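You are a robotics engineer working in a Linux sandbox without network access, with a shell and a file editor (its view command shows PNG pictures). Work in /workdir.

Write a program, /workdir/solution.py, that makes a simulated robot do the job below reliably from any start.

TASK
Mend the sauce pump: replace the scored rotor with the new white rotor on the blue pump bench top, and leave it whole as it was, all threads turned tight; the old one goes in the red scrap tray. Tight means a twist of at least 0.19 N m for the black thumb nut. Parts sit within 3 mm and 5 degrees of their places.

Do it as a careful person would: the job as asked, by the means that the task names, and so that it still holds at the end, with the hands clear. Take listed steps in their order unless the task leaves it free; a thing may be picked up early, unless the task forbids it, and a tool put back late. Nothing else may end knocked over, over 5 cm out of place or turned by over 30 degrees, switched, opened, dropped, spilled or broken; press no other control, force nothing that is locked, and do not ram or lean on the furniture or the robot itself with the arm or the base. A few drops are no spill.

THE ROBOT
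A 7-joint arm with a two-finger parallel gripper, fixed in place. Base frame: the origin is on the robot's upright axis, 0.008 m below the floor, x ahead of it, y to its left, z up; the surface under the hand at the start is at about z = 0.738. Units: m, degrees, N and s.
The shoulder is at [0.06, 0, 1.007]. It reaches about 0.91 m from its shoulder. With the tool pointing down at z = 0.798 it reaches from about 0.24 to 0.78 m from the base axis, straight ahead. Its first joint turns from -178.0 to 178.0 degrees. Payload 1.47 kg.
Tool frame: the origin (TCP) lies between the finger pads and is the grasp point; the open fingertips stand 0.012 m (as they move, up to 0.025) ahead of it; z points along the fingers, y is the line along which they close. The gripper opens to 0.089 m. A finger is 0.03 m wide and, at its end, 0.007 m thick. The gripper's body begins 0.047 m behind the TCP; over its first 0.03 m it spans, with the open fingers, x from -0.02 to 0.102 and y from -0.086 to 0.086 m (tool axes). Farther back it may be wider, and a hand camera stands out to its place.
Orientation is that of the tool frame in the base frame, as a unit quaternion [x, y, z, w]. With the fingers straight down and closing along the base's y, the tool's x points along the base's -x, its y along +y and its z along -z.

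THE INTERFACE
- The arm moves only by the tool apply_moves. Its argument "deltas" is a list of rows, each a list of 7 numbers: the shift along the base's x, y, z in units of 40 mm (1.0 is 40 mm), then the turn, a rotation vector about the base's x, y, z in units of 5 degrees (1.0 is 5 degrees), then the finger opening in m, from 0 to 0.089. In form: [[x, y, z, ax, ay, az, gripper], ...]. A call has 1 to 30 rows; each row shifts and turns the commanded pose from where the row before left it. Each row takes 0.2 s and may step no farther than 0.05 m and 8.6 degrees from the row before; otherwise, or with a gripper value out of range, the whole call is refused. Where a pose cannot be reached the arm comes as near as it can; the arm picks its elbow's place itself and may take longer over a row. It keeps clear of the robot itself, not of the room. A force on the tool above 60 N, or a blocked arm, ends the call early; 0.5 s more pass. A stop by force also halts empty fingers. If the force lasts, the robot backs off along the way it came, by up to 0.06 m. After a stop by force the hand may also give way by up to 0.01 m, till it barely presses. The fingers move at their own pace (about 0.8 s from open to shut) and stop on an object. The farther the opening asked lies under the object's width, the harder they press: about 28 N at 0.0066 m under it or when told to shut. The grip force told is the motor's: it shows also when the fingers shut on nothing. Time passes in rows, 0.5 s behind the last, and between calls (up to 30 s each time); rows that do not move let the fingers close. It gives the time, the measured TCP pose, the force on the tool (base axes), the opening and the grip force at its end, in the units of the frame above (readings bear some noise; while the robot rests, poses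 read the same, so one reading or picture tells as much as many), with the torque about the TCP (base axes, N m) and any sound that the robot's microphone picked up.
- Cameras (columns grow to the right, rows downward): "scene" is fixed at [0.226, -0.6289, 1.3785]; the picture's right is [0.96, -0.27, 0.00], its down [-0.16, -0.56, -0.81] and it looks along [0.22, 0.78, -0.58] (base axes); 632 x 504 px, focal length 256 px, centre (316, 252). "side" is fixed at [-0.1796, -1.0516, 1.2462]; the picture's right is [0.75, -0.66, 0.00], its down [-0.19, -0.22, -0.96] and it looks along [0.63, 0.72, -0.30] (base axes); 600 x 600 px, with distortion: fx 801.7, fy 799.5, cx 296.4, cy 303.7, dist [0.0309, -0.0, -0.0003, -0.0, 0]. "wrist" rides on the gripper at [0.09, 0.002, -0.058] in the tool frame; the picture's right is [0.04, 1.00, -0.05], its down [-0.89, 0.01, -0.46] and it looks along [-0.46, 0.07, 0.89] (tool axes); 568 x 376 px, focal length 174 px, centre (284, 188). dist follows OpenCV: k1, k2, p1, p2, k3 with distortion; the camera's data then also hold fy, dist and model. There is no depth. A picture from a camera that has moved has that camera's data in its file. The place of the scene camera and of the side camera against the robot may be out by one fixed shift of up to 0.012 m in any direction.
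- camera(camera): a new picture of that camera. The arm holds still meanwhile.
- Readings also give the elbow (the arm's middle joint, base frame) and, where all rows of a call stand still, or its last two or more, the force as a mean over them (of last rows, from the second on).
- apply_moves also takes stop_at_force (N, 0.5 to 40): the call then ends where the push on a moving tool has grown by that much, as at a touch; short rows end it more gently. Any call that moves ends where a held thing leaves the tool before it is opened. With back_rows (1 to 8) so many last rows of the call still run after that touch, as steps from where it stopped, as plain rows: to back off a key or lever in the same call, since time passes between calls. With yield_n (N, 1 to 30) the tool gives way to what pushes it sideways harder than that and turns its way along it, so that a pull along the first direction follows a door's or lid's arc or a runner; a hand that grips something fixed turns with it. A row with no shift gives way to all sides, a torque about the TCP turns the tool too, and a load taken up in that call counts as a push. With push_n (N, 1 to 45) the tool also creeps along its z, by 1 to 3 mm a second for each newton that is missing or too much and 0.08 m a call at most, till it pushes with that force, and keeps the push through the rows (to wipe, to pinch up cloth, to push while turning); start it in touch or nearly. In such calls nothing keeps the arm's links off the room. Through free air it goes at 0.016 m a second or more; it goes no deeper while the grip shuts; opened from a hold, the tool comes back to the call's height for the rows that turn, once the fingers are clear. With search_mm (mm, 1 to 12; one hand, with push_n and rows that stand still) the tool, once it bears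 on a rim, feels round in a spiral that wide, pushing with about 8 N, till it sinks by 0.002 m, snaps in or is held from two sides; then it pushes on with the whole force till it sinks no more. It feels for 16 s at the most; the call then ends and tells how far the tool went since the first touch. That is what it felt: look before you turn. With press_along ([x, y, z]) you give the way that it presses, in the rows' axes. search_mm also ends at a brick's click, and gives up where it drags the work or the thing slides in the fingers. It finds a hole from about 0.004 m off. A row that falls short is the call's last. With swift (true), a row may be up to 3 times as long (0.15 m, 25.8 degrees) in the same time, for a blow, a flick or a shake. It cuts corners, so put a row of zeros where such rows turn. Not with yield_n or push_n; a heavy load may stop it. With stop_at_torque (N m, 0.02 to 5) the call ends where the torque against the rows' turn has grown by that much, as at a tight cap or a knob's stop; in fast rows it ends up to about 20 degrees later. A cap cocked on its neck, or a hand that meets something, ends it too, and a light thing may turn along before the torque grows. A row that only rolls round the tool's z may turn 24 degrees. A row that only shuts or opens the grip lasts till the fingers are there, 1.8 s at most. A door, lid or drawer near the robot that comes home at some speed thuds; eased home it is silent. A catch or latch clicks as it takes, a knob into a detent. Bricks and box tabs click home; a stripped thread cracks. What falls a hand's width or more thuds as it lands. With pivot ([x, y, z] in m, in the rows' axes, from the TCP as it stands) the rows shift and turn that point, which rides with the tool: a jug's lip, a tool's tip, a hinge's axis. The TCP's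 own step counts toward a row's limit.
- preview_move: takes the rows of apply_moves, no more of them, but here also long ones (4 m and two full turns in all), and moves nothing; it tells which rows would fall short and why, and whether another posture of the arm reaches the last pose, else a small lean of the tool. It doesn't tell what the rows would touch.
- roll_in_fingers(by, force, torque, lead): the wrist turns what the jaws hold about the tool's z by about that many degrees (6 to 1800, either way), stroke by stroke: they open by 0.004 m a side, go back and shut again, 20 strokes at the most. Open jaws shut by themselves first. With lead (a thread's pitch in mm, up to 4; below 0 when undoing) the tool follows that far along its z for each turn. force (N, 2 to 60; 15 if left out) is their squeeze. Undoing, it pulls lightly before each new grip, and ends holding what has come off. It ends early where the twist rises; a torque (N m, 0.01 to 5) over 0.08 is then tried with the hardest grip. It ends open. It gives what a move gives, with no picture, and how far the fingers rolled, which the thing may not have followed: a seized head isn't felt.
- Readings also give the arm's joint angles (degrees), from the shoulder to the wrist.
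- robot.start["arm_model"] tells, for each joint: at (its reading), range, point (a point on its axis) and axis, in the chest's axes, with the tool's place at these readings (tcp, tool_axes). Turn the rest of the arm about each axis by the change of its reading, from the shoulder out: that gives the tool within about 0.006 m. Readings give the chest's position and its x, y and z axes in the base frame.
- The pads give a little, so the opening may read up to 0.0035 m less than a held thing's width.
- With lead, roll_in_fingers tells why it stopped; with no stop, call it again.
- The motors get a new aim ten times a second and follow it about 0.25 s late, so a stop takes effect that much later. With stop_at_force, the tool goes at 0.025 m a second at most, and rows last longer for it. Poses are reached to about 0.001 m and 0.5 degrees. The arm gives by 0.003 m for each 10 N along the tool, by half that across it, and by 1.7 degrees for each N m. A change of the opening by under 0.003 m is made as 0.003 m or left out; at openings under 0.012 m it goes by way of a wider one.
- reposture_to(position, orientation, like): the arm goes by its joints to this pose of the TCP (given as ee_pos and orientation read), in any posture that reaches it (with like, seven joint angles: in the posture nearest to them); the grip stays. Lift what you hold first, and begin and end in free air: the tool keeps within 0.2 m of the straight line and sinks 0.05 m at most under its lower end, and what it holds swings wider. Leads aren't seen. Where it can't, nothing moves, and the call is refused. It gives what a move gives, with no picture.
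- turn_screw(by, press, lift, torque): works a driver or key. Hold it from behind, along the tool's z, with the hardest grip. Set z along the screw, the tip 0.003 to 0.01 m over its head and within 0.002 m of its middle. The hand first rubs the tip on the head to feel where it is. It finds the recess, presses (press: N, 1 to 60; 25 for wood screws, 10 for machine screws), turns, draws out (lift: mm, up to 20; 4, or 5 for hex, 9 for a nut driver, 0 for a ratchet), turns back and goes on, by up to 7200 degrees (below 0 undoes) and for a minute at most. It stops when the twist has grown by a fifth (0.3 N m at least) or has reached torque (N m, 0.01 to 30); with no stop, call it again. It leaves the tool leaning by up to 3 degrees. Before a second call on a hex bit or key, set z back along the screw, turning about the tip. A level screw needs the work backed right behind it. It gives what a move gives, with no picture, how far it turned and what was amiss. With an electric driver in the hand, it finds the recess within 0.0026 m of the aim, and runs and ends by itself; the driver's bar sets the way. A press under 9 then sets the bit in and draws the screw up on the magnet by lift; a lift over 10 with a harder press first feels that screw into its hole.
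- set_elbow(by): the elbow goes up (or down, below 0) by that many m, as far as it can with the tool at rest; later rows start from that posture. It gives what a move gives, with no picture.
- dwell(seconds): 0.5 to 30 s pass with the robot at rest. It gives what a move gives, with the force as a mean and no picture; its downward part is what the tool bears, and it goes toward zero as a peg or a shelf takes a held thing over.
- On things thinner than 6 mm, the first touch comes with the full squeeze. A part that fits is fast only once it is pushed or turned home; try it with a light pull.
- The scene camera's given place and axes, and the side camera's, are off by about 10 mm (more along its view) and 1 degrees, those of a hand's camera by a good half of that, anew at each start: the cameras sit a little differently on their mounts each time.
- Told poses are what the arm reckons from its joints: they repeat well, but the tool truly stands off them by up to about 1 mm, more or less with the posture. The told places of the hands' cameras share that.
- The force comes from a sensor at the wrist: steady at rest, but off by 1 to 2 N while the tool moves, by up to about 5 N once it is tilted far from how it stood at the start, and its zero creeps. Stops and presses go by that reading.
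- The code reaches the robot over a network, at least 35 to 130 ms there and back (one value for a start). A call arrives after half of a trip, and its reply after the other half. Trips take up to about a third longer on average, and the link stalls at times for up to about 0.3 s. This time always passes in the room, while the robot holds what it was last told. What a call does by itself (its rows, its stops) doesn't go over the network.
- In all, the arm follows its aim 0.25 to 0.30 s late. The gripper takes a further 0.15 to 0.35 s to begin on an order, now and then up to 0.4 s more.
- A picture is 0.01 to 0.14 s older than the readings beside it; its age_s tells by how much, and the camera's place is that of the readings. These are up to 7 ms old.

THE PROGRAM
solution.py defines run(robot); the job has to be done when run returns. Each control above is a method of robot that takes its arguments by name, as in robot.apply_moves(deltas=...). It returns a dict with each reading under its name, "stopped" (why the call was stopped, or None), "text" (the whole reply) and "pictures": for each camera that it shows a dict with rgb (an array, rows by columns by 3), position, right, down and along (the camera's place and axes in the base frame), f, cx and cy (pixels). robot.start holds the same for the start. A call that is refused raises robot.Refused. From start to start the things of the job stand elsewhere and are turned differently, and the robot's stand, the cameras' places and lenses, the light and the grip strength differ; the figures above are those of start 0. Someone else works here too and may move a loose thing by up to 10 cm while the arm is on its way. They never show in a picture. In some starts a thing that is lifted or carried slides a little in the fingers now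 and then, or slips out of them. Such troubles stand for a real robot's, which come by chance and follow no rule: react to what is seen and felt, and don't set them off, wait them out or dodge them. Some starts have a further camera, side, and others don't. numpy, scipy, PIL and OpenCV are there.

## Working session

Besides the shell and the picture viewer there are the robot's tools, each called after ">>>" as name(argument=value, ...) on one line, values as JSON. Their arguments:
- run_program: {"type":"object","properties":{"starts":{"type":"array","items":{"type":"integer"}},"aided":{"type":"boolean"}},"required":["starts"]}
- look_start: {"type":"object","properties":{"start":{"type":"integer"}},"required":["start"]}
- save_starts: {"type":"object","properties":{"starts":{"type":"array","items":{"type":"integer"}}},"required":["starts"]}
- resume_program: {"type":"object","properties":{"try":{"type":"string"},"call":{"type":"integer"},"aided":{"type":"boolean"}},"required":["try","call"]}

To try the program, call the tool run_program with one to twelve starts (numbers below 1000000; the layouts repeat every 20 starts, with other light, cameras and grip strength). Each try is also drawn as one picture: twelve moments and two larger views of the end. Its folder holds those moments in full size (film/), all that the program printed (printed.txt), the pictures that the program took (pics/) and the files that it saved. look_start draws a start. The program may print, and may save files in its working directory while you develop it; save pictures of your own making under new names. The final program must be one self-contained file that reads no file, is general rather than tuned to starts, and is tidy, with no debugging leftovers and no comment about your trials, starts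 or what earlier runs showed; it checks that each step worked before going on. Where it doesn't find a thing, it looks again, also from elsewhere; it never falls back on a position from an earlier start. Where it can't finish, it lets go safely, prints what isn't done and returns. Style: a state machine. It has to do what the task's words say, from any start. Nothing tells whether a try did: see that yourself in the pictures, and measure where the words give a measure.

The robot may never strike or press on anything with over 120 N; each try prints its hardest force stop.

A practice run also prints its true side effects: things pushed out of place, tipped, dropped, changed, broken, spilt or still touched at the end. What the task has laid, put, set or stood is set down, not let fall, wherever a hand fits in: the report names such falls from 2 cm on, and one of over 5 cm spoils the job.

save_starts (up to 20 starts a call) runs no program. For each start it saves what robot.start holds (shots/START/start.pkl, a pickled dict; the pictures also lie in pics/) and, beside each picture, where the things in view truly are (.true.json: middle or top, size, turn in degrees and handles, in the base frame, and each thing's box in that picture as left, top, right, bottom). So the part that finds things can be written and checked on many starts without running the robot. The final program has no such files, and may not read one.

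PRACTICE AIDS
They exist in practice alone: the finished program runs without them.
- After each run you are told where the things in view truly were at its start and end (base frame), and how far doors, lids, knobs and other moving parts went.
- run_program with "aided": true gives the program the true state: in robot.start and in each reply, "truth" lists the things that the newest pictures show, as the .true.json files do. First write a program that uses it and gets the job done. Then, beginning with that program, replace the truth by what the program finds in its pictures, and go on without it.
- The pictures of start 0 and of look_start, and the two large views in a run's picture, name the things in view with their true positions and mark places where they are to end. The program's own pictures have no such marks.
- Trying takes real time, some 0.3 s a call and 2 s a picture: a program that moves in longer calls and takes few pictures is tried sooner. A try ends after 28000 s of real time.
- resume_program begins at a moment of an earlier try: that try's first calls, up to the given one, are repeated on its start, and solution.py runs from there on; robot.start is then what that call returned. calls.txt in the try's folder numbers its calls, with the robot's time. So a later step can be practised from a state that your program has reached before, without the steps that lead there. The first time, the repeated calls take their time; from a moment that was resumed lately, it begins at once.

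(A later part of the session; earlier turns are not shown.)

```bash
cd /workdir && cat src/d_shapes.py src/e_bench.py src/dev.py
```

```text
def is_blue(rgb):
    return (rgb[..., 2] > 1.45 * rgb[..., 0] + 4) & (rgb[..., 1] > rgb[..., 0])


def is_warm(rgb):
    return rgb[..., 0] > 1.4 * rgb[..., 1:].min(-1) + 4


def is_red(rgb):
    return is_warm(rgb) & (rgb[..., 1] - rgb[..., 2] < 0.29 * (rgb[..., 0] - rgb[..., 2]))


def is_brown(rgb):
    return is_warm(rgb) & ~is_red(rgb)


def is_grey(rgb):
    return ~(is_blue(rgb) | is_warm(rgb))


def is_dark(rgb):
    return (rgb.max(-1) < 150) & (rgb.max(-1) < 1.6 * rgb.min(-1) + 10)


def is_white(rgb):
    return is_grey(rgb) & (rgb.max(-1) > 80)


# ---------------------------------------------------------------- the parts as the camera sees them

def ring(corners, count):
    """Evenly spaced points and outward normals of a closed, anticlockwise outline."""
    closed = np.vstack([corners, corners[:1]])
    run = np.concatenate([[0], np.cumsum(np.linalg.norm(np.diff(closed, axis=0), axis=1))])

    def along(distance):
        return np.column_stack([np.interp(distance % run[-1], run, closed[:, axis]) for axis in (0, 1)])

    marks = (np.arange(count) + 0.5) * run[-1] / count
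    tangents = along(marks + 0.0005) - along(marks - 0.0005)
    tangents /= np.linalg.norm(tangents, axis=1, keepdims=True)
    return np.pad(along(marks), ((0, 0), (0, 1))), np.column_stack([tangents[:, 1], -tangents[:, 0], 0 * marks])


def hull_of_circles(*circles):
    """Outline of a band drawn tight round circles given as (x, y, radius)."""
    x, y, radius = np.array(circles, float).T
    normals = np.array([heading(angle)[:2] for angle in np.arange(0.5, 360, 1.0)])
    outer = np.argmax(normals @ np.array([x, y]) + radius, axis=1)
    return np.column_stack([x[outer], y[outer]]) + normals * radius[outer, None]


def circle(radius, x=0.0):
    return hull_of_circles((x, 0, radius))


def rounded_box(length, width, radius):
    return hull_of_circles(*[(x * (length / 2 - radius), y * (width / 2 - radius), radius)
                             for x in (-1, 1) for y in (-1, 1)])


def two_lobes():
    quarter = np.array([(33.6, 0), (33.2, 3.5), (32.4, 6.9), (30.7, 10.0), (28.5, 12.7), (25.7, 14.9), (22.3, 16.2),
                        (20.2, 16.4), (17.9, 15.9), (13.8, 13.8), (11.5, 12.8), (8.6, 11.9), (5.0, 11.2)]) / 1000
    half = np.vstack([quarter, [(0, 0.011)], quarter[:0:-1] * [-1, 1]])
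    return np.vstack([half, -half])


class Shape:
    """An upright part: the edges that show against their surroundings, and spots of its own colour.

    A rim is (outline, points on it, colour mix that is higher inside, depth of the edge seen where
    the wall faces away from the camera, depth where it faces the camera). Depths count from the top.
    """

    def __init__(self, name, height, symmetry, colour, spots, rims):
        self.name, self.height, self.symmetry, self.colour = name, height, symmetry, colour
        self.spots = np.array(spots, float)
        rings = [ring(outline, count) for outline, count, *_ in rims]
        self.points, self.normals = (np.vstack(part) for part in zip(*rings))
        counts = [rim[1] for rim in rims]
        self.tones, self.far, self.near = (np.repeat([rim[k] for rim in rims], counts, axis=0) for k in (2, 3, 4))
        self.radius = np.linalg.norm(self.points, axis=1).max()

    def outline(self, eye, keep=slice(None)):
        """The edge points that show from an eye; both are in the part's own frame."""
        points = self.points[keep]
        facing = ((eye[..., None, :] - points) * self.normals[keep]).sum(-1) > 0
        return points - np.where(facing, self.near[keep], self.far[keep])[..., None] * UP


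STUD = 0.084  # from the middle of the pump to each stud
DARKER, REDDER, LESS_BLUE, BLUER = (0, -0.35, -0.65), (0.7, -0.5, -0.2), (0.8, 0, -0.55), (-0.8, 0, 0.55)
AROUND = [heading(angle) for angle in range(0, 360, 45)]
LOBE_SPOTS = [(x, y, 0) for x in (-0.024, -0.016, 0.016, 0.024) for y in (-0.007, 0.007)]
SQUARE_BORE = (rounded_box(0.0122, 0.0122, 0.0003), 16, DARKER, 0, 0)

NUT = Shape("thumb nut", 0.018, 0, is_dark, 0.009 * np.array(AROUND),
            [(circle(0.01435), 40, DARKER, 0, 0.0125), (circle(0.0048), 16, DARKER, 0, 0)])
CAP = Shape("red cap", 0.014, 0, is_red, 0.007 * np.array(AROUND),
            [(circle(0.0127), 40, REDDER, 0.0003, 0.0137)])
ROTOR = Shape("white rotor", 0.030, 180, is_white, LOBE_SPOTS,
              [(two_lobes(), 64, (0.8, 0, -0.2), 0, 0), SQUARE_BORE])
SCORED = Shape("scored rotor", 0.030, 180, is_brown, LOBE_SPOTS,
               [(two_lobes(), 64, (0.9, 0, -0.4), 0, 0), SQUARE_BORE])
COVER = Shape("cover", 0.020, 180, is_grey, [(x, y, -0.014) for x in (-0.06, 0.06) for y in (-0.012, 0.012)],
              [(hull_of_circles((-0.084, 0, 0.014), (-0.023, 0, 0.046), (0.023, 0, 0.046), (0.084, 0, 0.014)),
                96, LESS_BLUE, 0.015, 0.015)])
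TRAY = Shape("scrap tray", 0.030, 180, is_red, [(x, y, -0.01) for x in (-0.055, 0, 0.055) for y in (-0.042, 0.042)],
             [(rounded_box(0.150, 0.115, 0.012), 64, REDDER, 0, 0.015)])


@dataclass
class Pose:
    """Where a part is: the middle of its top, its axes, and how well its edges matched the picture."""
    top: np.ndarray
    axes: np.ndarray = field(default_factory=lambda: np.eye(3))
    match: float = 0.0

    @property
    def yaw(self):
        return bearing(self.axes[:, 0])

    def carry(self, points):
        return self.top + points @ self.axes.T

    def moved(self, step):
        """Shifted along its own axes by step[:3] mm and turned about them by step[3:] degrees."""
        return Pose(self.top + self.axes @ step[:3] / 1000, self.axes @ turn_matrix(step[3:]))


def upright(top, yaw=0.0):
    return Pose(np.array(top, float), turn_matrix(yaw * UP))


class Edges:
    """The picture's edges next to a part's outline, each found along the outline's normal."""

    def __init__(self, view, shape, pose, reach):
        self.view = view
        points = shape.outline((view.place - pose.top) @ pose.axes)
        pixels = view.project(pose.carry(points))
        tangents = view.project(pose.carry(points + 0.0005 * np.cross(UP, shape.normals))) - pixels
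        normals = np.column_stack([-tangents[:, 1], tangents[:, 0]])
        normals /= np.linalg.norm(normals, axis=1, keepdims=True) + 1e-9
        along = np.column_stack([normals[:, 1], -normals[:, 0]])
        offsets = np.arange(-reach - 2, reach + 2.01, 0.5)
        lines = pixels[:, None] + offsets[:, None] * normals[:, None]
        colours = sum(view.sample(view.rgb, lines + side * along[:, None]) for side in (-0.8, 0, 0.8)) / 3
        drop, light_drop = (-2 * ndimage.gaussian_filter1d((levels * shape.tones[:, None]).sum(-1), 1.5, order=1)
                            for levels in (colours, colours ** 2))
        peaks = (drop > np.roll(drop, 1, 1)) & (drop >= np.roll(drop, -1, 1)) & (np.abs(offsets) <= reach)
        liking = np.where(peaks, np.sqrt(np.maximum(drop, 0)) * np.exp(-0.5 * (offsets / reach) ** 2), 0)
        best = liking.argmax(1)
        peak, offset = drop[np.arange(len(best)), best], offsets[best]
        for _ in range(4):  # lenses blur light, not grey levels: the edge lies where the light drops most
            pull = np.maximum(light_drop, 1e-6) * np.exp(-0.5 * ((offsets - offset[:, None]) / 0.7) ** 2)
            offset = (pull * offsets).sum(1) / pull.sum(1)
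        self.shown = view.sample(view.clear, pixels[None])[0] > 0.99
        found = self.shown & (liking.max(1) > 0) & (peak > 2.0)
        self.points, self.normals = points[found], normals[found]
        self.pixels = pixels[found] + offset[found, None] * self.normals
        self.weights = np.sqrt(np.minimum(peak[found] / 10, 1))

    def misses(self, pose):
        return ((self.view.project(pose.carry(self.points)) - self.pixels) * self.normals).sum(1)

    def match(self, pose):
        """The share of the outline that lies on an edge; at least half of it has to be in view."""
        hits = np.abs(self.misses(pose)) < 0.9
        return float((hits * self.weights).sum() / max(self.shown.sum(), len(self.shown) / 2))


def settle(residuals, leeway, start=None):
    """Robust least squares; the leeway tells how far each unknown may stray from zero."""
    leeway = np.asarray(leeway, float)
    free = leeway > 0

    def spread(values):
        full = np.zeros(len(leeway))
        full[free] = values
        return full

    def cost(values):
        misses = residuals(spread(values))
        return np.concatenate([np.sign(misses) * np.sqrt(np.log1p((misses / 0.5) ** 2)), values / leeway[free]])

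    first = np.zeros(free.sum()) if start is None else start[free]
    return spread(least_squares(cost, first, x_scale=np.minimum(leeway[free], 1), max_nfev=25).x)


def fit(view, shape, pose, reaches=(4, 2.5, 1.5), leeway=None):
    """Moves a part until its outline lies on the picture's edges; by default it stays level."""
    leeway = (10, 10, 0, 0, 0, 15 if shape.symmetry else 0) if leeway is None else leeway
    step = np.zeros(6)
    for reach in reaches:
        edges = Edges(view, shape, pose.moved(step), reach)
        step = settle(lambda trial: edges.misses(pose.moved(trial)) * edges.weights, leeway, step)
    pose = pose.moved(step)
    return replace(pose, match=Edges(view, shape, pose, 2.5).match(pose))


def fit_height(view, shape, pose, guesses):
    """Moves a part along its own axis alone, starting from several guesses of how far."""
    return max((fit(view, shape, replace(pose, top=pose.carry(guess * UP)), leeway=(0, 0, 4, 0, 0, 0))
                for guess in guesses), key=lambda seen: seen.match)


def scan(view, shape, centre, reach, count=4):
    """The likeliest poses of an upright part whose top lies at the centre's height, within a reach."""
    step = max(0.0025, shape.radius / 12, reach / 130)
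    grid = level_grid(centre, reach, step)
    colours, shown = view.colours(grid)
    likely = ndimage.uniform_filter((shape.colour(colours) & shown) * 1.0, int(shape.radius / step) | 1) > 0.4
    if reach > 0.1:
        likely &= ndimage.uniform_filter(is_blue(colours) * 1.0, int(0.16 / step)) > 0.05
    likely &= np.linalg.norm(grid - centre, axis=-1) <= reach
    tops = grid[likely][:30000]
    if not len(tops):
        return []
    keep = slice(None, None, max(1, len(shape.points) // 20))
    yaws = np.arange(0, shape.symmetry or 1, 12)
    scores = []
    for yaw in yaws:
        axes = turn_matrix(yaw * UP)
        points = tops[:, None] + shape.outline((view.place - tops) @ axes, keep) @ axes.T
        across = 1.2 * step * shape.normals[keep] @ axes.T
        (inner, inner_shown), (outer, outer_shown) = view.colours(points - across), view.colours(points + across)
        contrast = ((inner - outer) * shape.tones[keep]).sum(-1) / (0.3 * (inner + outer).mean(-1) + 5)
        scores.append((np.clip(contrast, -1, 1) * inner_shown * outer_shown).mean(-1))
    best_yaws, scores = yaws[np.argmax(scores, 0)], np.max(scores, 0)
    poses = []
    while len(poses) < count and scores.max() > 0.1:
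        best = scores.argmax()
        poses.append(replace(upright(tops[best], best_yaws[best]), match=scores[best]))
        scores[np.linalg.norm(tops - tops[best], axis=1) < shape.radius] = 0
    return poses


def coloured(view, shape, pose):
    colours, shown = view.colours(pose.carry(shape.spots)[None])
    return (shape.colour(colours) & shown).sum() >= max(0.7 * shown.sum(), 3)


def find(view, shape, centre, reach, least=0.6, count=4):
    """All well-matching poses of a part near a place, the best first."""
    poses = [fit(view, shape, pose) for pose in scan(view, shape, centre, reach, count)]
    return sorted((pose for pose in poses if pose.match >= least and coloured(view, shape, pose)),
                  key=lambda pose: -pose.match)


def find_pump(view, centre, reach):
    """The pump as the pair of thumb nuts: the point midway between their tops, and their line."""
    nuts = [fit(view, NUT, pose) for pose in scan(view, NUT, centre, reach, count=25)]
    nuts = [nut for nut in nuts if nut.match > 0.3 and coloured(view, NUT, nut)]
    pumps = []
    for first, second in combinations(nuts, 2):
        scale = 2 * STUD / max(span(second.top - first.top), 1e-6)
        if abs(scale - 1) * (view.place[2] - centre[2]) > 0.03:
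            continue
        ends = [fit(view, NUT, upright(view.place + scale * (nut.top - view.place))) for nut in (first, second)]
        pump = upright((ends[0].top + ends[1].top) / 2, bearing(ends[1].top - ends[0].top))
        colours, shown = view.colours(pump.carry(COVER.spots * [0.7, 1, 0.7])[None])
        if (is_grey(colours) & shown).mean() > 0.7:
            pumps.append(replace(pump, match=min(end.match for end in ends)))
    return max((pump for pump in pumps if pump.match > 0.4), key=lambda pump: pump.match, default=None)


def calibrate(views, pump):
    """Finds the camera's mount, the pump and its nuts from views taken with the hand rolled round.

    The camera's height on the hand cannot be told from these views; it is held as given.
    """
    level = np.linalg.svd((UP @ views[0].told_axes)[None])[2][1:]
    leeway = np.array([8, 8, 1.5, 1.5, 1.5, 20, 20, 20, 10, 2])

    def unpack(values):
        mount = np.concatenate([values[:2] @ level / 1000, values[2:5]])
        for view in views:
            view.remount(mount)
        middle = pump.moved(np.array([*values[5:8], 0, 0, values[8]]))
        return mount, middle, [middle.moved(side * np.array([1000 * STUD, 0, values[9], 0, 0, 0])) for side in (-1, 1)]

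    values = np.zeros(len(leeway))
    sightings = [(view, index, view.project(pose.top)) for index, nut in enumerate(unpack(values)[2]) for view in views
                 for pose in find(view, NUT, nut.top, 0.03, least=0.35, count=3)[:1]]
    if min(sum(index == k for _, index, _ in sightings) for k in (0, 1)) < 3:
        return None

    def centre_misses(trial):
        nuts = unpack(trial)[2]
        return np.concatenate([view.project(nuts[index].top) - pixel for view, index, pixel in sightings]
                              + [trial / leeway / 2])

    def edge_misses(trial):
        nuts = unpack(trial)[2]
        return np.concatenate([edges.misses(nuts[index]) * edges.weights for index, edges in found])

    values = least_squares(centre_misses, values, loss="soft_l1").x
    for reach in (3, 2, 1.5):
        found = [(index, Edges(view, NUT, nut, reach)) for index, nut in enumerate(unpack(values)[2]) for view in views]
        values = settle(edge_misses, leeway, values)
    mount, middle, nuts = unpack(values)
    match = min(np.median([edges.match(nuts[k]) for index, edges in found if index == k]) for k in (0, 1))
    return (mount, middle, nuts) if match > 0.5 else None


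# ---------------------------------------------------------------- the bench

@dataclass(eq=False)
class Part:
    """A loose part: how it is gripped, where it belongs and where it was last seen."""
    shape: Shape
    width: float  # what the opening reads when it is held
    room: float  # the opening that leaves it free, in the pump
    above: float  # height of the TCP over its top when it is held
    seat: Pose = None
    pose: Pose = None
    seated: bool = True  # on its seat, shaft or stud
    tight: bool = False
    astray: bool = False  # it has left the fingers somewhere near its pose


def part_of(shape, seat=None):
    grips = {NUT: (0.0293, 0.044, 0.0095), CAP: (0.0256, 0.042, 0.0130), COVER: (0.0348, 0.054, 0.0125),
             ROTOR: (0.0289, 0.039, 0.0100), SCORED: (0.0289, 0.039, 0.0100)}
    return Part(shape, *grips[shape], seat, seat, seated=seat is not None)


class BenchMap:
    """Where the bench top is bare, and how high things stand on it."""

    STEP, REACH = 0.005, 0.6

    def __init__(self, pump, views):
        self.pump = pump
        self.grid = level_grid(pump.top, self.REACH, self.STEP)
        blue = grey = np.zeros(self.grid.shape[:2], bool)
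        for view in views:
            colours, shown = view.colours(self.grid)
            blue, grey = blue | (is_blue(colours) & shown), grey | (is_grey(colours) & shown)
        x, y = np.abs(np.moveaxis(((self.grid - pump.top) @ pump.axes)[..., :2], -1, 0))
        self.bare = ndimage.binary_opening(blue, iterations=2) & ~((x < 0.10) & (y < 0.08))
        patches = ndimage.label(self.bare)[0]
        top = np.zeros(blue.shape, np.uint8)
        cells = np.argwhere(patches == np.bincount(patches[self.bare], minlength=1).argmax())
        cv2.fillConvexPoly(top, cv2.convexHull(cells[:, ::-1].astype(np.int32)), 1)
        self.inland = ndimage.distance_transform_edt(top) * self.STEP
        tall = ndimage.binary_opening(grey & ~blue & ~((x < 0.11) & (y < 0.09)), iterations=8)
        self.fixed = np.select([(x < 0.10) & (y < np.minimum(0.047, 0.075 - 0.55 * x)), (x < 0.018) & (y < 0.074),
                                (x < 0.075) & (y < 0.055), (x < 0.09) & (y < 0.065), tall],
                               [0.123, 0.100, 0.060, 0.012, 0.270], 0.0)

    def cells(self, points):
        index = np.rint((points[..., :2] - self.grid[0, 0, :2]) / self.STEP).astype(int)
        return tuple(np.moveaxis(np.clip(index, 0, len(self.grid) - 1), -1, 0))

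    def block(self, point, radius):
        self.bare &= np.linalg.norm((self.grid - point)[..., :2], axis=-1) > radius

    def heights(self, things):
        """The heights over the bench with some things, given as (shape, pose), standing on it."""
        heights = self.fixed.copy()
        for shape, pose in things:
            mask = np.zeros(heights.shape, np.uint8)
            rows, columns = self.cells(pose.carry(shape.points))
            cv2.fillConvexPoly(mask, cv2.convexHull(np.column_stack([columns, rows]).astype(np.int32)), 1)
            heights = np.maximum(heights, mask * (pose.top[2] - self.pump.top[2]))
        return heights

    def crowding(self, things):
        """A function that tells how much the hand in a pose would hit, or come close to, anything."""
        heights = self.heights(things)
        layers = [(ndimage.maximum_filter(heights, size), weight) for size, weight in ((1, 100), (3, 10), (7, 1))]

        def cost(position, axes, opening):
            soles = np.array([[x, y, high[2]] for low, high in hand_boxes(opening)
                              for x in np.linspace(low[0], high[0], 5) for y in np.linspace(low[1], high[1], 4)])
            points = position + soles @ axes.T
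            room = points[:, 2] - self.pump.top[2]
            return sum(weight * (layer[self.cells(points)] > np.maximum(room - 0.003, 0)).sum()
                       for layer, weight in layers)

        return cost

    def free_spots(self, shape, yaw, things, near):
        """Places on the bare bench that leave room all round a part, the nearest to a point first."""
        gaps = np.minimum(ndimage.distance_transform_edt(self.bare),
                          ndimage.distance_transform_edt(self.heights(things) == 0)) * self.STEP
        spots = self.grid[::2, ::2].reshape(-1, 3)
        outline = shape.points[::4] @ turn_matrix(yaw * UP).T
        gap = gaps[self.cells(spots[:, None] + outline)].min(1)
        cost = (np.linalg.norm(spots - at_height(near, self.pump.top[2]), axis=1) + 8 * np.maximum(0.06 - gap, 0)
                + 4 * np.maximum(0.10 - self.inland[self.cells(spots)], 0))
        return spots[np.argsort(cost)][(gap > 0.025)[np.argsort(cost)]]


# ---------------------------------------------------------------- DEV ONLY
import pickle as _pickle, builtins as _b, sys as _sys, time as _time
np.set_printoptions(suppress=True, linewidth=200)
_log = open('log.txt', 'w')
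def log(*a):
    _log.write(' '.join(str(x) for x in a) + '\n'); _log.flush()
def print(*a):
    _b.print(*a); log('PRINT', *a)
def _where():
    f = _sys._getframe(2); names = []
    while f and len(names) < 5:
        if f.f_code.co_name not in ('send', 'run', '<module>', '_run', '<listcomp>'): names.append(f.f_code.co_name)
        if f.f_code.co_name == 'run': break
        f = f.f_back
    return '<'.join(names[:4])
class Spy:
    def __init__(s, robot):
        s.r = robot; s.start = robot.start; s.Refused = robot.Refused; s.n = 0; s.calls = 0; s.last = robot.start; s.truth = robot.start.get('truth') or []
        s.all = {}
    def __getattr__(s, name):
        fn = getattr(s.r, name)
        def call(**k):
            rep = fn(**k); s.calls += 1
            w = _where()
            if name == 'camera':
                s.n += 1
                d = dict(rep['pictures'][k['camera']]); d['truth'] = rep.get('truth'); d['where'] = w; d['camera'] = k['camera']; d['call'] = s.calls
                for key in ('ee_pos', 'orientation', 'opening', 'clock'): d[key] = s.last.get(key)
                _pickle.dump(d, open(f'p_{s.n:03d}.pkl', 'wb'))
                s.truth = rep.get('truth') or []
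                log(f'#{s.calls} PIC {s.n}', w)
            elif 'ee_pos' in rep:
                s.last = rep
                R = Rotation.from_quat(rep['orientation']).as_matrix(); y, l = yaw_and_lean(R)
                t = [x for x in rep['text'].split('\n') if not x.startswith(('chest', 'elbow', 'joints allow', 'orientation', 'joint angles', 'clock', 'ee_pos', 'force', 'torque', 'opening', 'gripper_f', 'mean force'))]
                opt = {a: b for a, b in k.items() if a != 'deltas'}
                log(f'#{s.calls} t{rep["clock"]:.0f}', w, (np.array(rep['ee_pos']) * 1e3).round(1), 'F', np.round(rep.get('mean force', rep['force']), 1), 'Tz', rep['torque'][2],
                    'op %.1f/%.0f' % (rep['opening'] * 1e3, rep['gripper_force']), 'yaw %.1f lean %.1f J3 %.0f J7 %.0f' % (y, np.linalg.norm(l), rep['joint angles'][2], rep['joint angles'][6]), opt or '', ' | '.join(t)[:160])
            return rep
        return call
```

```bash
cd /workdir && cat src/f_hand.py
```

```text
# ---------------------------------------------------------------- looking, picking up and setting down

BENCH_GUESS = 0.735
CARRY = 0.180  # height of the TCP over the bench at which a held part clears the pump


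class Hand:
    """The gripper and its camera, with what they know about the bench."""

    def __init__(self, robot):
        self.robot, self.arm = robot, Arm(robot, self.check_hold)
        self.mount = np.zeros(6)
        self.bench, self.map, self.tray = BENCH_GUESS, None, None
        self.parts = []
        self.held, self.hold = None, None  # the part in the fingers, and its pose in the tool frame

    def level(self, point, height):
        return at_height(point, self.bench + height)

    def others(self, part):
        """The loose things on the bench apart from one, as (shape, pose)."""
        things = [(other.shape, other.pose) for other in self.parts
                  if other is not part and not other.seated and other.pose is not None]
        return things + ([(TRAY, self.tray)] if self.tray else [])

    # -- moving

    def rise(self, height=CARRY):
        if self.arm.aim[2] < self.bench + height - 0.002:
            self.arm.go(self.level(self.arm.aim, height))

    def travel(self, point, yaw, height=CARRY, **options):
        """Goes over everything to a place above a point."""
        self.rise()
        self.arm.go(self.level(point, height), yaw, **options)

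    def easier(self, point, yaw):
        """Of a yaw and its opposite, the one that winds the wrist less."""
        return min((yaw, yaw + 180), key=lambda option: abs(self.arm.wrist_for(point, option)))

    def lower(self, z, force=3.0, step=0.002):
        """Goes straight down to a height, or until it touches; tells whether it touched."""
        return self.arm.shift((z - self.arm.aim[2]) * UP, step=step, stop_at_force=force)

    def feel(self, point, leeway=0.012):
        """Touches a point with the shut fingertips; tells how much higher it lies than expected."""
        arm, position = self.arm, point + fingertip(0) * UP
        arm.go(position + leeway * UP, rest=2)
        if not self.lower(position[2] - leeway, force=2.5):
            raise Trouble("the fingertips felt nothing")
        arm.shift(0.003 * UP, rest=2)
        self.lower(arm.aim[2] - 0.006, force=2.0, step=0.0006)
        return arm.position[2] - position[2]

    # -- looking

    def look(self):
        picture = self.robot.camera(camera="wrist")["pictures"]["wrist"]
        return View(picture, self.mount, (self.arm.position, self.arm.axes, self.arm.opening))

    def look_down(self, point, height, wrist=0):
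        """Looks at a point from above, with the camera at a height over the bench."""
        yaw = self.arm.yaw_for(point, wrist)
        place = point + 0.04 * heading(yaw)
        place -= max(self.arm.radius(place) - 0.66, 0) * heading(self.arm.azimuth(place))
        self.travel(place, yaw, height - 0.06, grip=None if self.held else self.arm.WIDE, rest=2)
        return self.look()

    def spot(self, view, part, centre, reach):
        """Looks for a part that stands on the bench, leaving aside its twins; updates its pose."""
        twins = [pose.top for shape, pose in self.others(part) if shape is part.shape]
        poses = [pose for pose in find(view, part.shape, self.level(centre, part.shape.height), reach)
                 if all(span(pose.top - twin) > 0.015 for twin in twins)
                 and self.map.fixed[self.map.cells(pose.top)] < 0.05]
        if not poses:
            return False
        pose = min(poses, key=lambda pose: span(pose.top - centre) - pose.match / 2)
        if part.pose is not None:
            turned = wrap(pose.yaw - part.pose.yaw, 180) if part.shape.symmetry else 0
            pose = upright(pose.top, part.pose.yaw + turned)
        part.pose = pose
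        return True

    def locate(self, part):
        """Finds a part on the bench: where it was last, else from higher up and from other places."""
        if part.pose is not None:
            for height, reach, wrist in ((0.25, 0.13, 0), (0.34, 0.25, 70), (0.34, 0.25, -70)):
                if self.spot(self.look_down(part.pose.top, height, wrist), part, part.pose.top, reach):
                    return
        for along in (0.2, 0.4, -0.2, -0.4, 0.0):
            centre = self.map.pump.carry(np.array([along, -0.08, 0]))
            if self.spot(self.look_down(centre, 0.38), part, centre, 0.3):
                return
        raise Trouble(f"the {part.shape.name} is nowhere to be seen")

    # -- holding

    def held_pose(self):
        return Pose(self.arm.position + self.arm.axes @ self.hold.top, self.arm.axes @ self.hold.axes)

    def tool_for(self, pose):
        """Position and yaw of the upright tool at which the held part is in a pose."""
        yaw = yaw_and_lean(pose.axes @ self.hold.axes.T)[0]
        return pose.top - tool_axes(yaw) @ self.hold.top, yaw

    def check_hold(self):
        """Raises if the part that should be in the fingers is not."""
        arm, part = self.arm, self.held
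        if part is None:
            return
        left = "left the tool" in str(arm.reading["stopped"])
        if left or arm.reading["gripper_force"] < 10:
            arm.reading = {**self.robot.dwell(seconds=1.0), "stopped": arm.reading["stopped"]}
        if arm.opening < part.width - 0.012:
            part.pose, part.astray = self.held_pose(), not part.seated
            self.release(part.room)
            raise Trouble(f"the {part.shape.name} slipped out of the fingers")

    def close_on(self, part, pose):
        """Grips a part; the fingers centre it and turn it square to them."""
        arm = self.arm
        arm.jaws(0.0)
        width = arm.opening
        if abs(width - part.width) > 0.003:
            arm.jaws(part.room)
            raise Trouble(f"the fingers closed on {width * 1000:.0f} mm instead of the {part.shape.name}")
        self.held, self.hold = part, Pose(arm.axes.T @ (pose.top - arm.position) * [1, 0, 1], arm.axes.T @ pose.axes)
        if part.shape.symmetry:
            self.hold.axes = tool_axes(0).T @ turn_matrix(UP * 180 * round((pose.yaw - arm.yaw) / 180))

    def release(self, opening):
        self.held = None
        self.arm.jaws(opening)

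    def see_hold(self):
        """Measures how far the part has slid down in the fingers; gives the picture."""
        view, expected = self.look(), self.held_pose()
        seen = fit_height(view, self.held.shape, expected, (0, -0.004, -0.008))
        log("HOLD", self.held.shape.name, (self.arm.axes.T @ (seen.top - expected.top) * 1000).round(2), round(seen.match, 2))
        if seen.match > 0.4:
            self.hold.top = self.arm.axes.T @ (seen.top - self.arm.position)
        return view

    # -- setting down

    def hover(self, pose, height):
        """Holds the part at a height over a pose; gives a picture from there."""
        position, yaw = self.tool_for(pose)
        self.travel(position, yaw)
        self.arm.go(position + height * UP, step=0.02, rest=2)
        return self.see_hold()

    def set_down(self, pose, opening):
        """Lowers the hovering part until it stands in a pose, and lets go."""
        part, position = self.held, self.tool_for(pose)[0]
        if not self.lower(position[2] - 0.010, step=0.003):
            raise Trouble(f"the {part.shape.name} found nothing to stand on")
        if self.arm.position[2] > position[2] + 0.012:
            self.map.block(pose.top, part.shape.radius)
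            raise Trouble(f"something is in the way of the {part.shape.name}")
        part.pose = upright(at_height(self.held_pose().top, pose.top[2]), self.held_pose().yaw)
        self.release(opening)
        self.rise()

    def park(self):
        """Stands the held part on a free piece of the bench nearby."""
        arm, part = self.arm, self.held
        turned = self.held_pose().yaw - arm.yaw
        crowding = self.map.crowding(self.others(part))
        options = []
        for yaw in self.map.pump.yaw + np.arange(0, 360, 90):
            spots = self.map.free_spots(part.shape, yaw + turned, self.others(part), arm.position)
            for spot in [spot for spot in spots if 0.33 < arm.radius(spot) < 0.66][:12]:
                position = spot + (part.shape.height + part.above) * UP
                cost = (crowding(position, tool_axes(yaw), part.room + 0.012) / 200 + span(spot - arm.position)
                        + abs(wrap(yaw - arm.yaw)) / 3000 + max(abs(arm.wrist_for(spot, yaw)) - 125, 0) / 100)
                options.append((cost, upright(spot + part.shape.height * UP, yaw + turned)))
        if not options:
            raise Trouble(f"there is no room on the bench for the {part.shape.name}")
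        pose = min(options, key=lambda option: option[0])[1]
        self.hover(pose, 0.04)
        self.set_down(pose, part.room)

    # -- picking up

    def best_yaw(self, part, position, opening, tried):
        """The way to grip a part that keeps the hand clear, the wrist unwound and failed ways aside."""
        crowding = self.map.crowding(self.others(part))

        def cost(yaw):
            return (crowding(position, tool_axes(yaw), opening) + (self.arm.wrist_for(position, yaw) / 100) ** 4
                    + abs(wrap(yaw - part.pose.yaw, 180)) / 10 + sum(30 for old in tried if abs(wrap(yaw - old)) < 40))

        return min(part.pose.yaw + np.arange(0, 360, part.shape.symmetry or 15), key=cost)

    def pick_up(self, part):
        """Takes a part from the bench, making sure at each stage that it still is where it was seen."""
        arm, opening, tried = self.arm, part.room + 0.012, []
        for _ in range(6):
            self.locate(part)
            position = part.pose.top + part.above * UP
            angle = arm.lean_to_reach(position + 0.01 * UP)
            if angle is None:
                raise Trouble(f"the {part.shape.name} is out of reach")
            yaw, lean = self.best_yaw(part, position, opening, tried), arm.outward(position, angle)
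            tried.append(yaw)
            self.travel(position, yaw, grip=opening)
            arm.go(position + 0.055 * UP, yaw, rest=2)
            if not self.spot(self.look(), part, position, 0.02):
                continue
            position = part.pose.top + (part.above + 0.0005 * angle) * UP
            if part.shape.symmetry:
                yaw += wrap(part.pose.yaw - yaw, 180)
            arm.go(position + 0.045 * UP, yaw, lean)
            if arm.shift(position - arm.aim, step=0.005, rest=2, stop_at_force=5):
                opening = part.room
                continue
            seen = fit(self.look(), part.shape, part.pose)
            log("PICK", part.shape.name, ((seen.top - part.pose.top) * 1000).round(2), round(seen.match, 2), angle)
            if seen.match < 0.5 or span(seen.top - part.pose.top) > 0.002:
                continue
            self.close_on(part, seen)
            if not angle:
                self.rise()
                return
            self.draw_near(part)
            tried.clear()
        raise Trouble(f"the {part.shape.name} could not be picked up")

    def draw_near(self, part):
        """Brings a part that is held with a leaning hand to where the upright hand can take it."""
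        spots = [spot for spot in self.map.free_spots(part.shape, part.pose.yaw, self.others(part), part.pose.top)
                 if 0.33 < self.arm.radius(spot) < 0.68]
        if not spots:
            raise Trouble(f"there is no room on the bench for the {part.shape.name}")
        by = at_height(spots[0] - part.pose.top, 0)
        for shift in (0.05 * UP, by, -0.02 * UP):
            self.arm.shift(shift, step=0.02)
        self.lower(self.arm.aim[2] - 0.04)
        part.pose = upright(part.pose.top + by, part.pose.yaw)
        self.release(part.room + 0.012)

    def retrieve(self, part):
        self.locate(part)
        part.astray = False
```

```bash
cd /workdir && cat src/g_job.py
```

```text
# ---------------------------------------------------------------- the job

SHAFT = 0.023  # from the middle of the pump to each shaft
ROTOR_TOP, CAP_TOP, COVER_TOP, NUT_TOP = 0.096, 0.111, 0.1165, 0.1195  # over the bench
PITCH, THREAD = 0.00125, 0.008  # a nut leaves its stud within this height over its seat
STROKE = 120  # the wrist rolls between plus and minus this
TIGHT = 0.19


class State(Enum):
    FIND_PUMP = "find the pump"
    MEASURE = "measure the pump"
    SURVEY = "look over the bench"
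    UNSCREW = "take the thumb nuts off"
    LIFT_COVER = "take the cover off"
    INSPECT = "tell which rotor is scored"
    PULL_CAPS = "pull the red caps off"
    SCRAP_OLD = "put the scored rotor in the scrap tray"
    FIT_ROTORS = "fit the new rotor"
    FIT_CAPS = "press the red caps on"
    FIT_COVER = "put the cover back"
    START_NUTS = "start the thumb nuts on their studs"
    TIGHTEN_NUTS = "turn the thumb nuts tight"
    CHECK = "check the finished job"
    RECOVER = "get over a failed step"
    DONE = "done"


class Job(Hand):
    """The state machine: each state does what is left of its step, checks it and names the next state."""

    def __init__(self, robot):
        super().__init__(robot)
        self.pump, self.views = None, []
        self.nuts, self.caps, self.rotors = [], [], []
        self.cover = self.old = self.new = self.in_the_way = None
        self.step = State.FIND_PUMP  # the step at hand, to which a recovery returns

    def on_pump(self, along, height, turned=0.0):
        return upright(self.pump.carry(np.array([along, 0, height])), self.pump.yaw + turned)

    # -- finding and measuring

    def find_pump(self):
        arm = self.arm
        scene = View(self.robot.camera(camera="scene")["pictures"]["scene"])
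        grid = level_grid(at_height(arm.shoulder, self.bench), 0.75, 0.01)
        colours, shown = scene.colours(grid)
        blue = is_blue(colours) & shown & (np.linalg.norm((grid - arm.shoulder)[..., :2], axis=-1) < 0.75)
        middle = arm.azimuth(grid[blue].mean(0)) if blue.sum() > 50 else arm.azimuth(arm.position)
        arm.go(self.level(arm.aim, 0.36), grip=arm.WIDE)
        for turned, wrist in ((0, 0), (-25, 60), (25, -60), (-55, 0), (55, 0)):
            place = self.level(arm.shoulder + 0.5 * heading(np.clip(middle + turned, -130, 130)), 0.36)
            arm.go(place, arm.yaw_for(place, 0), arm.outward(place, 25), step=0.04, rest=1)
            self.views = [self.look()]
            pump = find_pump(self.views[0], self.level(place, NUT_TOP), 0.5)
            if pump and arm.radius(pump.top) < 0.75:
                self.bench = np.clip(pump.top[2] - NUT_TOP, BENCH_GUESS - 0.015, BENCH_GUESS + 0.015)
                self.views.append(self.look_down(pump.top, 0.33, wrist))
                self.pump = find_pump(self.views[1], pump.top, 0.14)
                if self.pump:
                    return State.MEASURE
                self.rise(0.36)
        raise Trouble("the pump is nowhere to be seen")

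    def measure(self):
        """Calibrates the camera on the thumb nuts, and the heights by touching the cover."""
        pump = self.pump
        if wrap(pump.yaw - self.arm.azimuth(pump.top)) > 0:
            pump = upright(pump.top, pump.yaw + 180)
        views = self.views[1:]
        for turned, along, height in ((0, STUD, 0.19), (0, 0, 0.20), (0, -STUD, 0.19), (-90, 0, 0.20),
                                      (180, -STUD, 0.19), (180, 0, 0.20), (180, STUD, 0.19)):
            self.travel(pump.carry(np.array([along, 0, 0])), pump.yaw + turned, height, grip=self.arm.WIDE, rest=2)
            views.append(self.look())
        found = calibrate(views, pump)
        if not found:
            self.step = State.FIND_PUMP
            raise Trouble("the thumb nuts could not be measured")
        mount, middle, nuts = found
        self.bench = min(nut.top[2] for nut in nuts) - NUT_TOP
        self.travel(middle.top, self.easier(middle.top, middle.yaw), 0.19, grip=0.0)
        error = self.feel(self.level(middle.top, COVER_TOP), 0.025)
        self.bench += error
        log("MEASURE", self.bench, error, [nut.top for nut in nuts], middle.yaw)
        self.mount = mount + np.pad(error * UP @ views[0].told_axes, (0, 3))
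        log("MOUNT", self.mount.tolist())
        self.pump = upright(self.level(middle.top, 0), middle.yaw)
        self.views = self.views[:1] + views
        self.nuts = [part_of(NUT, self.on_pump(side * STUD, NUT_TOP)) for side in (-1, 1)]
        self.caps = [part_of(CAP, self.on_pump(side * SHAFT, CAP_TOP)) for side in (-1, 1)]
        self.cover = part_of(COVER, self.on_pump(0, COVER_TOP))
        self.new = part_of(ROTOR)
        self.parts = self.nuts + self.caps + [self.cover, self.new]
        return State.SURVEY

    def survey(self):
        """Maps the bench, and finds the tray and the new rotor before anything is taken apart."""
        views = [self.look_down(self.pump.carry(np.array([along, -0.06, 0])), 0.38) for along in (-0.2, 0.2)]
        for view in self.views:
            view.remount(self.mount)
        self.map = BenchMap(self.pump, self.views + views)
        np.savez("map.npz", bare=self.map.bare, fixed=self.map.fixed, inland=self.map.inland); log("DEV")
        if not any(self.spot(view, self.new, self.pump.top, 0.55) for view in views[::-1]):
            self.locate(self.new)
        if not any(self.spot_tray(view, self.pump.top, 0.5) for view in views[::-1]):
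            self.locate_tray()
        return State.UNSCREW

    def spot_tray(self, view, centre, reach):
        trays = find(view, TRAY, self.level(centre, TRAY.height), reach)
        self.tray = trays[0] if trays else self.tray
        return bool(trays)

    def locate_tray(self):
        """Finds the scrap tray; gives the picture that shows it."""
        centres = [self.pump.carry(np.array([along, -0.06, 0])) for along in (0.2, 0.4, -0.2, -0.4)]
        looks = [(self.tray.top, wrist) for wrist in (0, 70) if self.tray] + [(centre, 0) for centre in centres]
        for centre, wrist in looks:
            view = self.look_down(centre, 0.32, wrist)
            if self.spot_tray(view, centre, 0.3):
                return view
        raise Trouble("the scrap tray is nowhere to be seen")

    def is_scrapped(self):
        """Whether the brown rotor shows inside the tray."""
        view = self.locate_tray()
        inside = level_grid(np.zeros(3), 0.07, 0.002)[:, 9:-9]
        colours, shown = view.colours(self.tray.carry(inside))
        area = ndimage.binary_opening(is_brown(colours) & shown, iterations=2).sum() * 0.002 ** 2
        log("SCRAPPED", area)
        return area > 0.0008

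    # -- the thumb nuts on their studs

    def see_lift(self, nut, wrist):
        """How high a nut stands over its seat, as seen from just above it."""
        arm, position = self.arm, nut.seat.top + (nut.above + 0.038) * UP
        for turned in (wrist, 0, -wrist):
            self.travel(position, arm.yaw_for(position, turned), grip=nut.room)
            arm.go(position, rest=2)
            seen = fit_height(self.look(), NUT, nut.seat, (0, 0.003, 0.006))
            log("NUT", round((seen.top[2] - nut.seat.top[2]) * 1000, 2), round(seen.match, 2))
            if seen.match > 0.5:
                return seen.top[2] - nut.seat.top[2]
        raise Trouble("a thumb nut is not to be seen on its stud")

    def regrip(self, nut, wrist, lift):
        """Takes a nut anew where it stands on its stud, with the wrist rolled to an angle."""
        arm, top = self.arm, nut.seat.top + np.clip(lift, 0.0005, THREAD) * UP
        self.held, arm.grip = None, nut.room - 0.004
        arm.send(arm.still(1) + arm.rolling(arm.wrist - wrist))
        if arm.shift(top + nut.above * UP - arm.aim, step=0.005, stop_at_force=8):
            raise Trouble("the fingers met something on the way to a thumb nut")
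        self.close_on(nut, upright(top))

    def is_threaded(self):
        """Pulls lightly at the held nut; a free one stays lifted."""
        return self.arm.shift(0.008 * UP, step=0.002, stop_at_force=4)

    def take_nut_off(self, nut):
        arm, lift = self.arm, self.see_lift(nut, STROKE)
        for _ in range(18):
            self.regrip(nut, STROKE, lift)
            turn = arm.wrist + STROKE
            lift += PITCH * turn / 360
            arm.send(arm.rolling(turn, PITCH * turn / 360) + arm.still(1))
            if lift > THREAD / 2:
                nut.seated = nut.tight = False
                nut.seated = self.is_threaded()
                if not nut.seated:
                    return self.park()
        raise Trouble("a thumb nut does not come off its stud")

    def withstands_twist(self, nut, lift):
        """Turns the held nut on in small steps; tells whether it is tight."""
        arm, twists = self.arm, []
        if arm.wrist > 50:
            self.regrip(nut, 0, lift)
        while len(twists) < 10 and sum(twist > 2 * TIGHT for twist in twists) < 3:
            arm.send(arm.rolling(-6, step=3))
            twists.append(arm.reading["torque"][2])
        log("TWIST", twists)
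        return sum(twist > 1.2 * TIGHT for twist in twists) >= 3

    # -- taking apart

    def take_out(self, part, height, force):
        """Grips a part in the pump and lifts it off its seat, with no more than some force."""
        arm, position = self.arm, part.seat.top + part.above * UP
        self.travel(position, self.easier(position, part.seat.yaw), grip=part.room)
        arm.go(position + 0.022 * UP, rest=1)
        if arm.shift(position - arm.aim, step=0.005, stop_at_force=6):
            raise Trouble(f"the fingers met something on the way to the {part.shape.name}")
        self.close_on(part, part.seat)
        part.seated = False
        part.seated = arm.shift(height * UP, step=0.004, stop_at_force=force)
        if part.seated:
            raise Trouble(f"the {part.shape.name} does not come off")

    def unscrew(self):
        for nut in self.nuts:
            if nut.seated:
                self.take_nut_off(nut)
                return State.UNSCREW
        return State.LIFT_COVER

    def lift_cover(self):
        if self.cover.seated:
            self.take_out(self.cover, 0.022, 16)
            self.park()
        return State.INSPECT

    def inspect(self):
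        """The scored rotor is the brown one; its lobes show beside its cap."""
        lobes = np.array([(x, y, 0) for x in (-0.029, -0.022, 0.022, 0.029) for y in (-0.006, 0, 0.006)])
        shares = Counter()
        for turned in (0, 180):
            yaw = self.pump.yaw + turned
            self.travel(self.pump.top + 0.06 * heading(yaw), yaw, 0.19, grip=self.arm.WIDE, rest=2)
            view = self.look()
            for side, angle in product((-1, 1), (0, 90)):
                colours, shown = view.colours(self.on_pump(side * SHAFT, ROTOR_TOP, angle).carry(lobes)[None])
                shares[side, angle] += (is_brown(colours) & shown).mean() / 2
        (side, angle), share = shares.most_common(1)[0]
        log("INSPECT", side, angle, share, {k: round(float(v), 2) for k, v in shares.items()})
        if share < 0.4:
            raise Trouble("neither rotor looks scored")
        self.old = part_of(SCORED, self.on_pump(side * SHAFT, ROTOR_TOP, angle))
        self.new.seat = self.old.seat
        sound = part_of(ROTOR, self.on_pump(-side * SHAFT, ROTOR_TOP, angle + 90))
        self.in_the_way = sound if angle else None
        self.rotors = [self.new, sound]
        self.parts += [self.old, sound]
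        return State.PULL_CAPS

    def pull_caps(self):
        for cap in self.caps:
            if cap.seated:
                self.take_out(cap, 0.025, 40)
                self.park()
                return State.PULL_CAPS
        return State.SCRAP_OLD

    def tray_pose(self):
        """The place for the held rotor in the tray that is easiest on the hand."""
        arm, options = self.arm, []
        crowding = self.map.crowding([thing for thing in self.others(self.old) if thing[0] is not TRAY])
        for turned, x, y in product(range(0, 360, 90), (0, -0.02, 0.02), (0, -0.01, 0.01)):
            pose = upright(self.tray.carry(np.array([x, y * (turned % 180 == 0), 0.004])), self.tray.yaw + turned)
            position, yaw = self.tool_for(pose)
            cost = (crowding(position, tool_axes(yaw), self.old.room) + 100 * np.hypot(x, y) + turned % 180 / 30
                    + 2000 * max(arm.radius(position) - 0.70, 0) + (arm.wrist_for(position, yaw) / 100) ** 4)
            options.append((cost, pose))
        return min(options, key=lambda option: option[0])[1]

    def scrap_old(self):
        old = self.old
        if old.seated and self.in_the_way and self.in_the_way.seated:
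            self.take_out(self.in_the_way, 0.04, 12)
            self.park()
        if old.seated:
            self.locate_tray()
            self.take_out(old, 0.04, 12)
        elif self.is_scrapped():
            return State.FIT_ROTORS
        else:
            self.pick_up(old)
        for _ in range(3):
            pose = self.tray_pose()
            tray = fit(self.hover(pose, 0.04), TRAY, self.tray)
            log("TRAY", ((tray.top - self.tray.top) * 1000).round(1), tray.match)
            if tray.match > 0.6 and span(tray.top - self.tray.top) < 0.01:
                self.set_down(pose, old.room)
                return State.SCRAP_OLD
            self.locate_tray()
        raise Trouble("the scrap tray is not where it was seen")

    # -- putting together

    def bring(self, part, height, yaw=None):
        """Fetches a part and holds it at a height over its seat; gives its pose once it is seated."""
        self.pick_up(part)
        pose = part.seat
        if yaw is not None:
            pose = upright(pose.top, yaw + self.held_pose().yaw - self.arm.yaw)
        self.hover(pose, height + 0.012)
        position, yaw = self.tool_for(pose)
        for rest in (2, 1):
            self.arm.go(position + height * UP, yaw, rest=rest)
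        return pose

    def insert(self, pose, leeway):
        """Lowers the held part onto its seat and lets go; it feels for the way in if it stops too high."""
        part = self.held

        def is_down():
            log("INSERT", part.shape.name, ((self.held_pose().top - pose.top) * 1000).round(2))
            return self.held_pose().top[2] < pose.top[2] + leeway

        self.lower(self.tool_for(pose)[0][2] - 0.004, force=4.0, step=0.003)
        for searches_left in (2, 1, 0):
            if not is_down():
                self.see_hold()
            if is_down():
                part.pose, part.astray = pose, True
                return self.release(part.room)
            if searches_left:
                self.arm.send(self.arm.still(3), push_n=8, search_mm=3)
        raise Trouble(f"the {part.shape.name} does not go onto its seat")

    def shut_above(self, point):
        self.arm.go(point + (fingertip(0) + 0.012) * UP)
        self.arm.jaws(0.0)

    def count_seated(self, part):
        part.seated, part.astray, part.pose = True, False, part.seat
        self.rise()

    def fit_rotors(self):
        for rotor in self.rotors:
            if not rotor.seated:
                self.insert(self.bring(rotor, 0.048, self.easier(rotor.seat.top, rotor.seat.yaw)), 0.003)
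                self.count_seated(rotor)
        return State.FIT_CAPS

    def fit_caps(self):
        arm = self.arm
        cap = next((cap for cap in self.caps if not cap.seated), None)
        if cap is None:
            return State.FIT_COVER
        pose = self.bring(cap, 0.018, self.easier(cap.seat.top, cap.seat.yaw))
        arm.heard = ""
        self.insert(pose, 0.004)
        self.shut_above(pose.top)
        self.lower(pose.top[2] + fingertip(0) - 0.002)
        for push in (14, 24, 34, 45, 45):
            if "snap" not in arm.heard:
                arm.send(arm.still(5), push_n=push)
        proud = self.feel(pose.top, 0.006)
        log("CAPHOME", round(proud * 1000, 2), arm.heard)
        if "snap" not in arm.heard or proud > 0.002:
            raise Trouble("a red cap did not click home")
        self.count_seated(cap)
        return State.FIT_CAPS

    def fit_cover(self):
        if not self.cover.seated:
            pose = self.bring(self.cover, 0.022)
            self.insert(pose, 0.005)
            self.shut_above(pose.top)
            proud = self.feel(pose.top)
            log("COVERHOME", round(proud * 1000, 2))
            if proud > 0.0012:
                raise Trouble("the cover does not lie flat on the pump")
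            self.count_seated(self.cover)
        return State.START_NUTS

    def start_nuts(self):
        arm = self.arm
        nut = next((nut for nut in self.nuts if not nut.seated), None)
        if nut is None:
            return State.TIGHTEN_NUTS
        pose = self.bring(nut, 0.016, arm.yaw_for(nut.seat.top, -STROKE))
        for _ in range(4):
            self.lower(self.tool_for(pose)[0][2] + 0.003)
            log("NUTON", ((self.held_pose().top - pose.top) * 1000).round(2))
            arm.send(arm.rolling(arm.wrist - STROKE, step=12), push_n=4)
            if self.is_threaded():
                self.release(nut.room)
                self.count_seated(nut)
                return State.START_NUTS
            self.lower(self.tool_for(pose)[0][2] + 0.003)
            nut.pose, nut.astray = self.held_pose(), True
            self.regrip(nut, -STROKE, THREAD)
            nut.astray = False
        raise Trouble("a thumb nut does not catch its thread")

    def tighten_nuts(self):
        arm = self.arm
        nut = next((nut for nut in self.nuts if not nut.tight), None)
        if nut is None:
            return State.CHECK
        lift = self.see_lift(nut, -STROKE)
        for _ in range(18):
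            self.regrip(nut, -STROKE, lift)
            start, turn = arm.wrist, arm.wrist - STROKE
            rise = max(PITCH * turn / 360, -max(lift, 0))
            resisted = arm.send(arm.rolling(turn, rise, step=15), stop_at_torque=0.12)
            lift -= PITCH * (arm.wrist - start) / 360
            log("LIFT", round(lift * 1000, 2))
            if resisted and self.withstands_twist(nut, lift):
                nut.tight = True
                self.release(nut.room)
                return State.TIGHTEN_NUTS
        raise Trouble("a thumb nut does not get tight")

    def check(self):
        for nut in self.nuts:
            if self.see_lift(nut, 30) > 0.0015:
                print("A thumb nut has jammed short of the cover.")
                self.take_nut_off(nut)
                return State.START_NUTS
        return State.DONE if self.is_scrapped() else State.SCRAP_OLD

    # -- when a step fails

    def let_go(self):
        """Gets the hand empty and clear; a free part goes on the bench, a fast one stays where it is."""
        arm, part = self.arm, self.held
        if part and not part.seated:
            if not arm.shift(0.03 * UP, step=0.004, stop_at_force=12):
                return self.park()
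            part.pose, part.astray = self.held_pose(), True
        if part:
            self.release(part.room)
        if arm.aim[2] < self.bench + CARRY - 0.002:
            arm.shift(0.03 * UP, step=0.004, stop_at_force=20)
        self.rise()

    def recover(self):
        self.let_go()
        for part in self.parts:
            if part.astray and not (part is self.old and self.is_scrapped()):
                self.retrieve(part)
            part.astray = False
        return self.step

    def give_up(self):
        for _ in range(3):
            with suppress(Trouble, self.robot.Refused):
                self.let_go()
                break
        steps = list(State)
        left = steps[steps.index(self.step):steps.index(State.RECOVER)]
        print("Not done: " + "; ".join(step.value for step in left) + ".")

    def work(self):
        state, visits, failures = self.step, Counter(), Counter()
        while state is not State.DONE:
            visits[state] += 1
            if state is not State.RECOVER:
                self.step = state
            if visits[state] > 12 or failures[self.step] > 4:
                self.robot.camera(camera="scene"); log("DEV")
                return self.give_up()
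            try:
                log("STATE", state.name)
                if state is not State.RECOVER:
                    self.rise()
                    self.arm.lift_elbow()
                state = getattr(self, state.name.lower())()
            except (Trouble, self.robot.Refused) as trouble:
                print(f"Could not {state.value}: {trouble}.")
                self.look(); log("DEV")
                failures[self.step] += 1
                state = State.RECOVER
        print("The pump is mended.")


def run(robot):
    Job(Spy(robot)).work()
```

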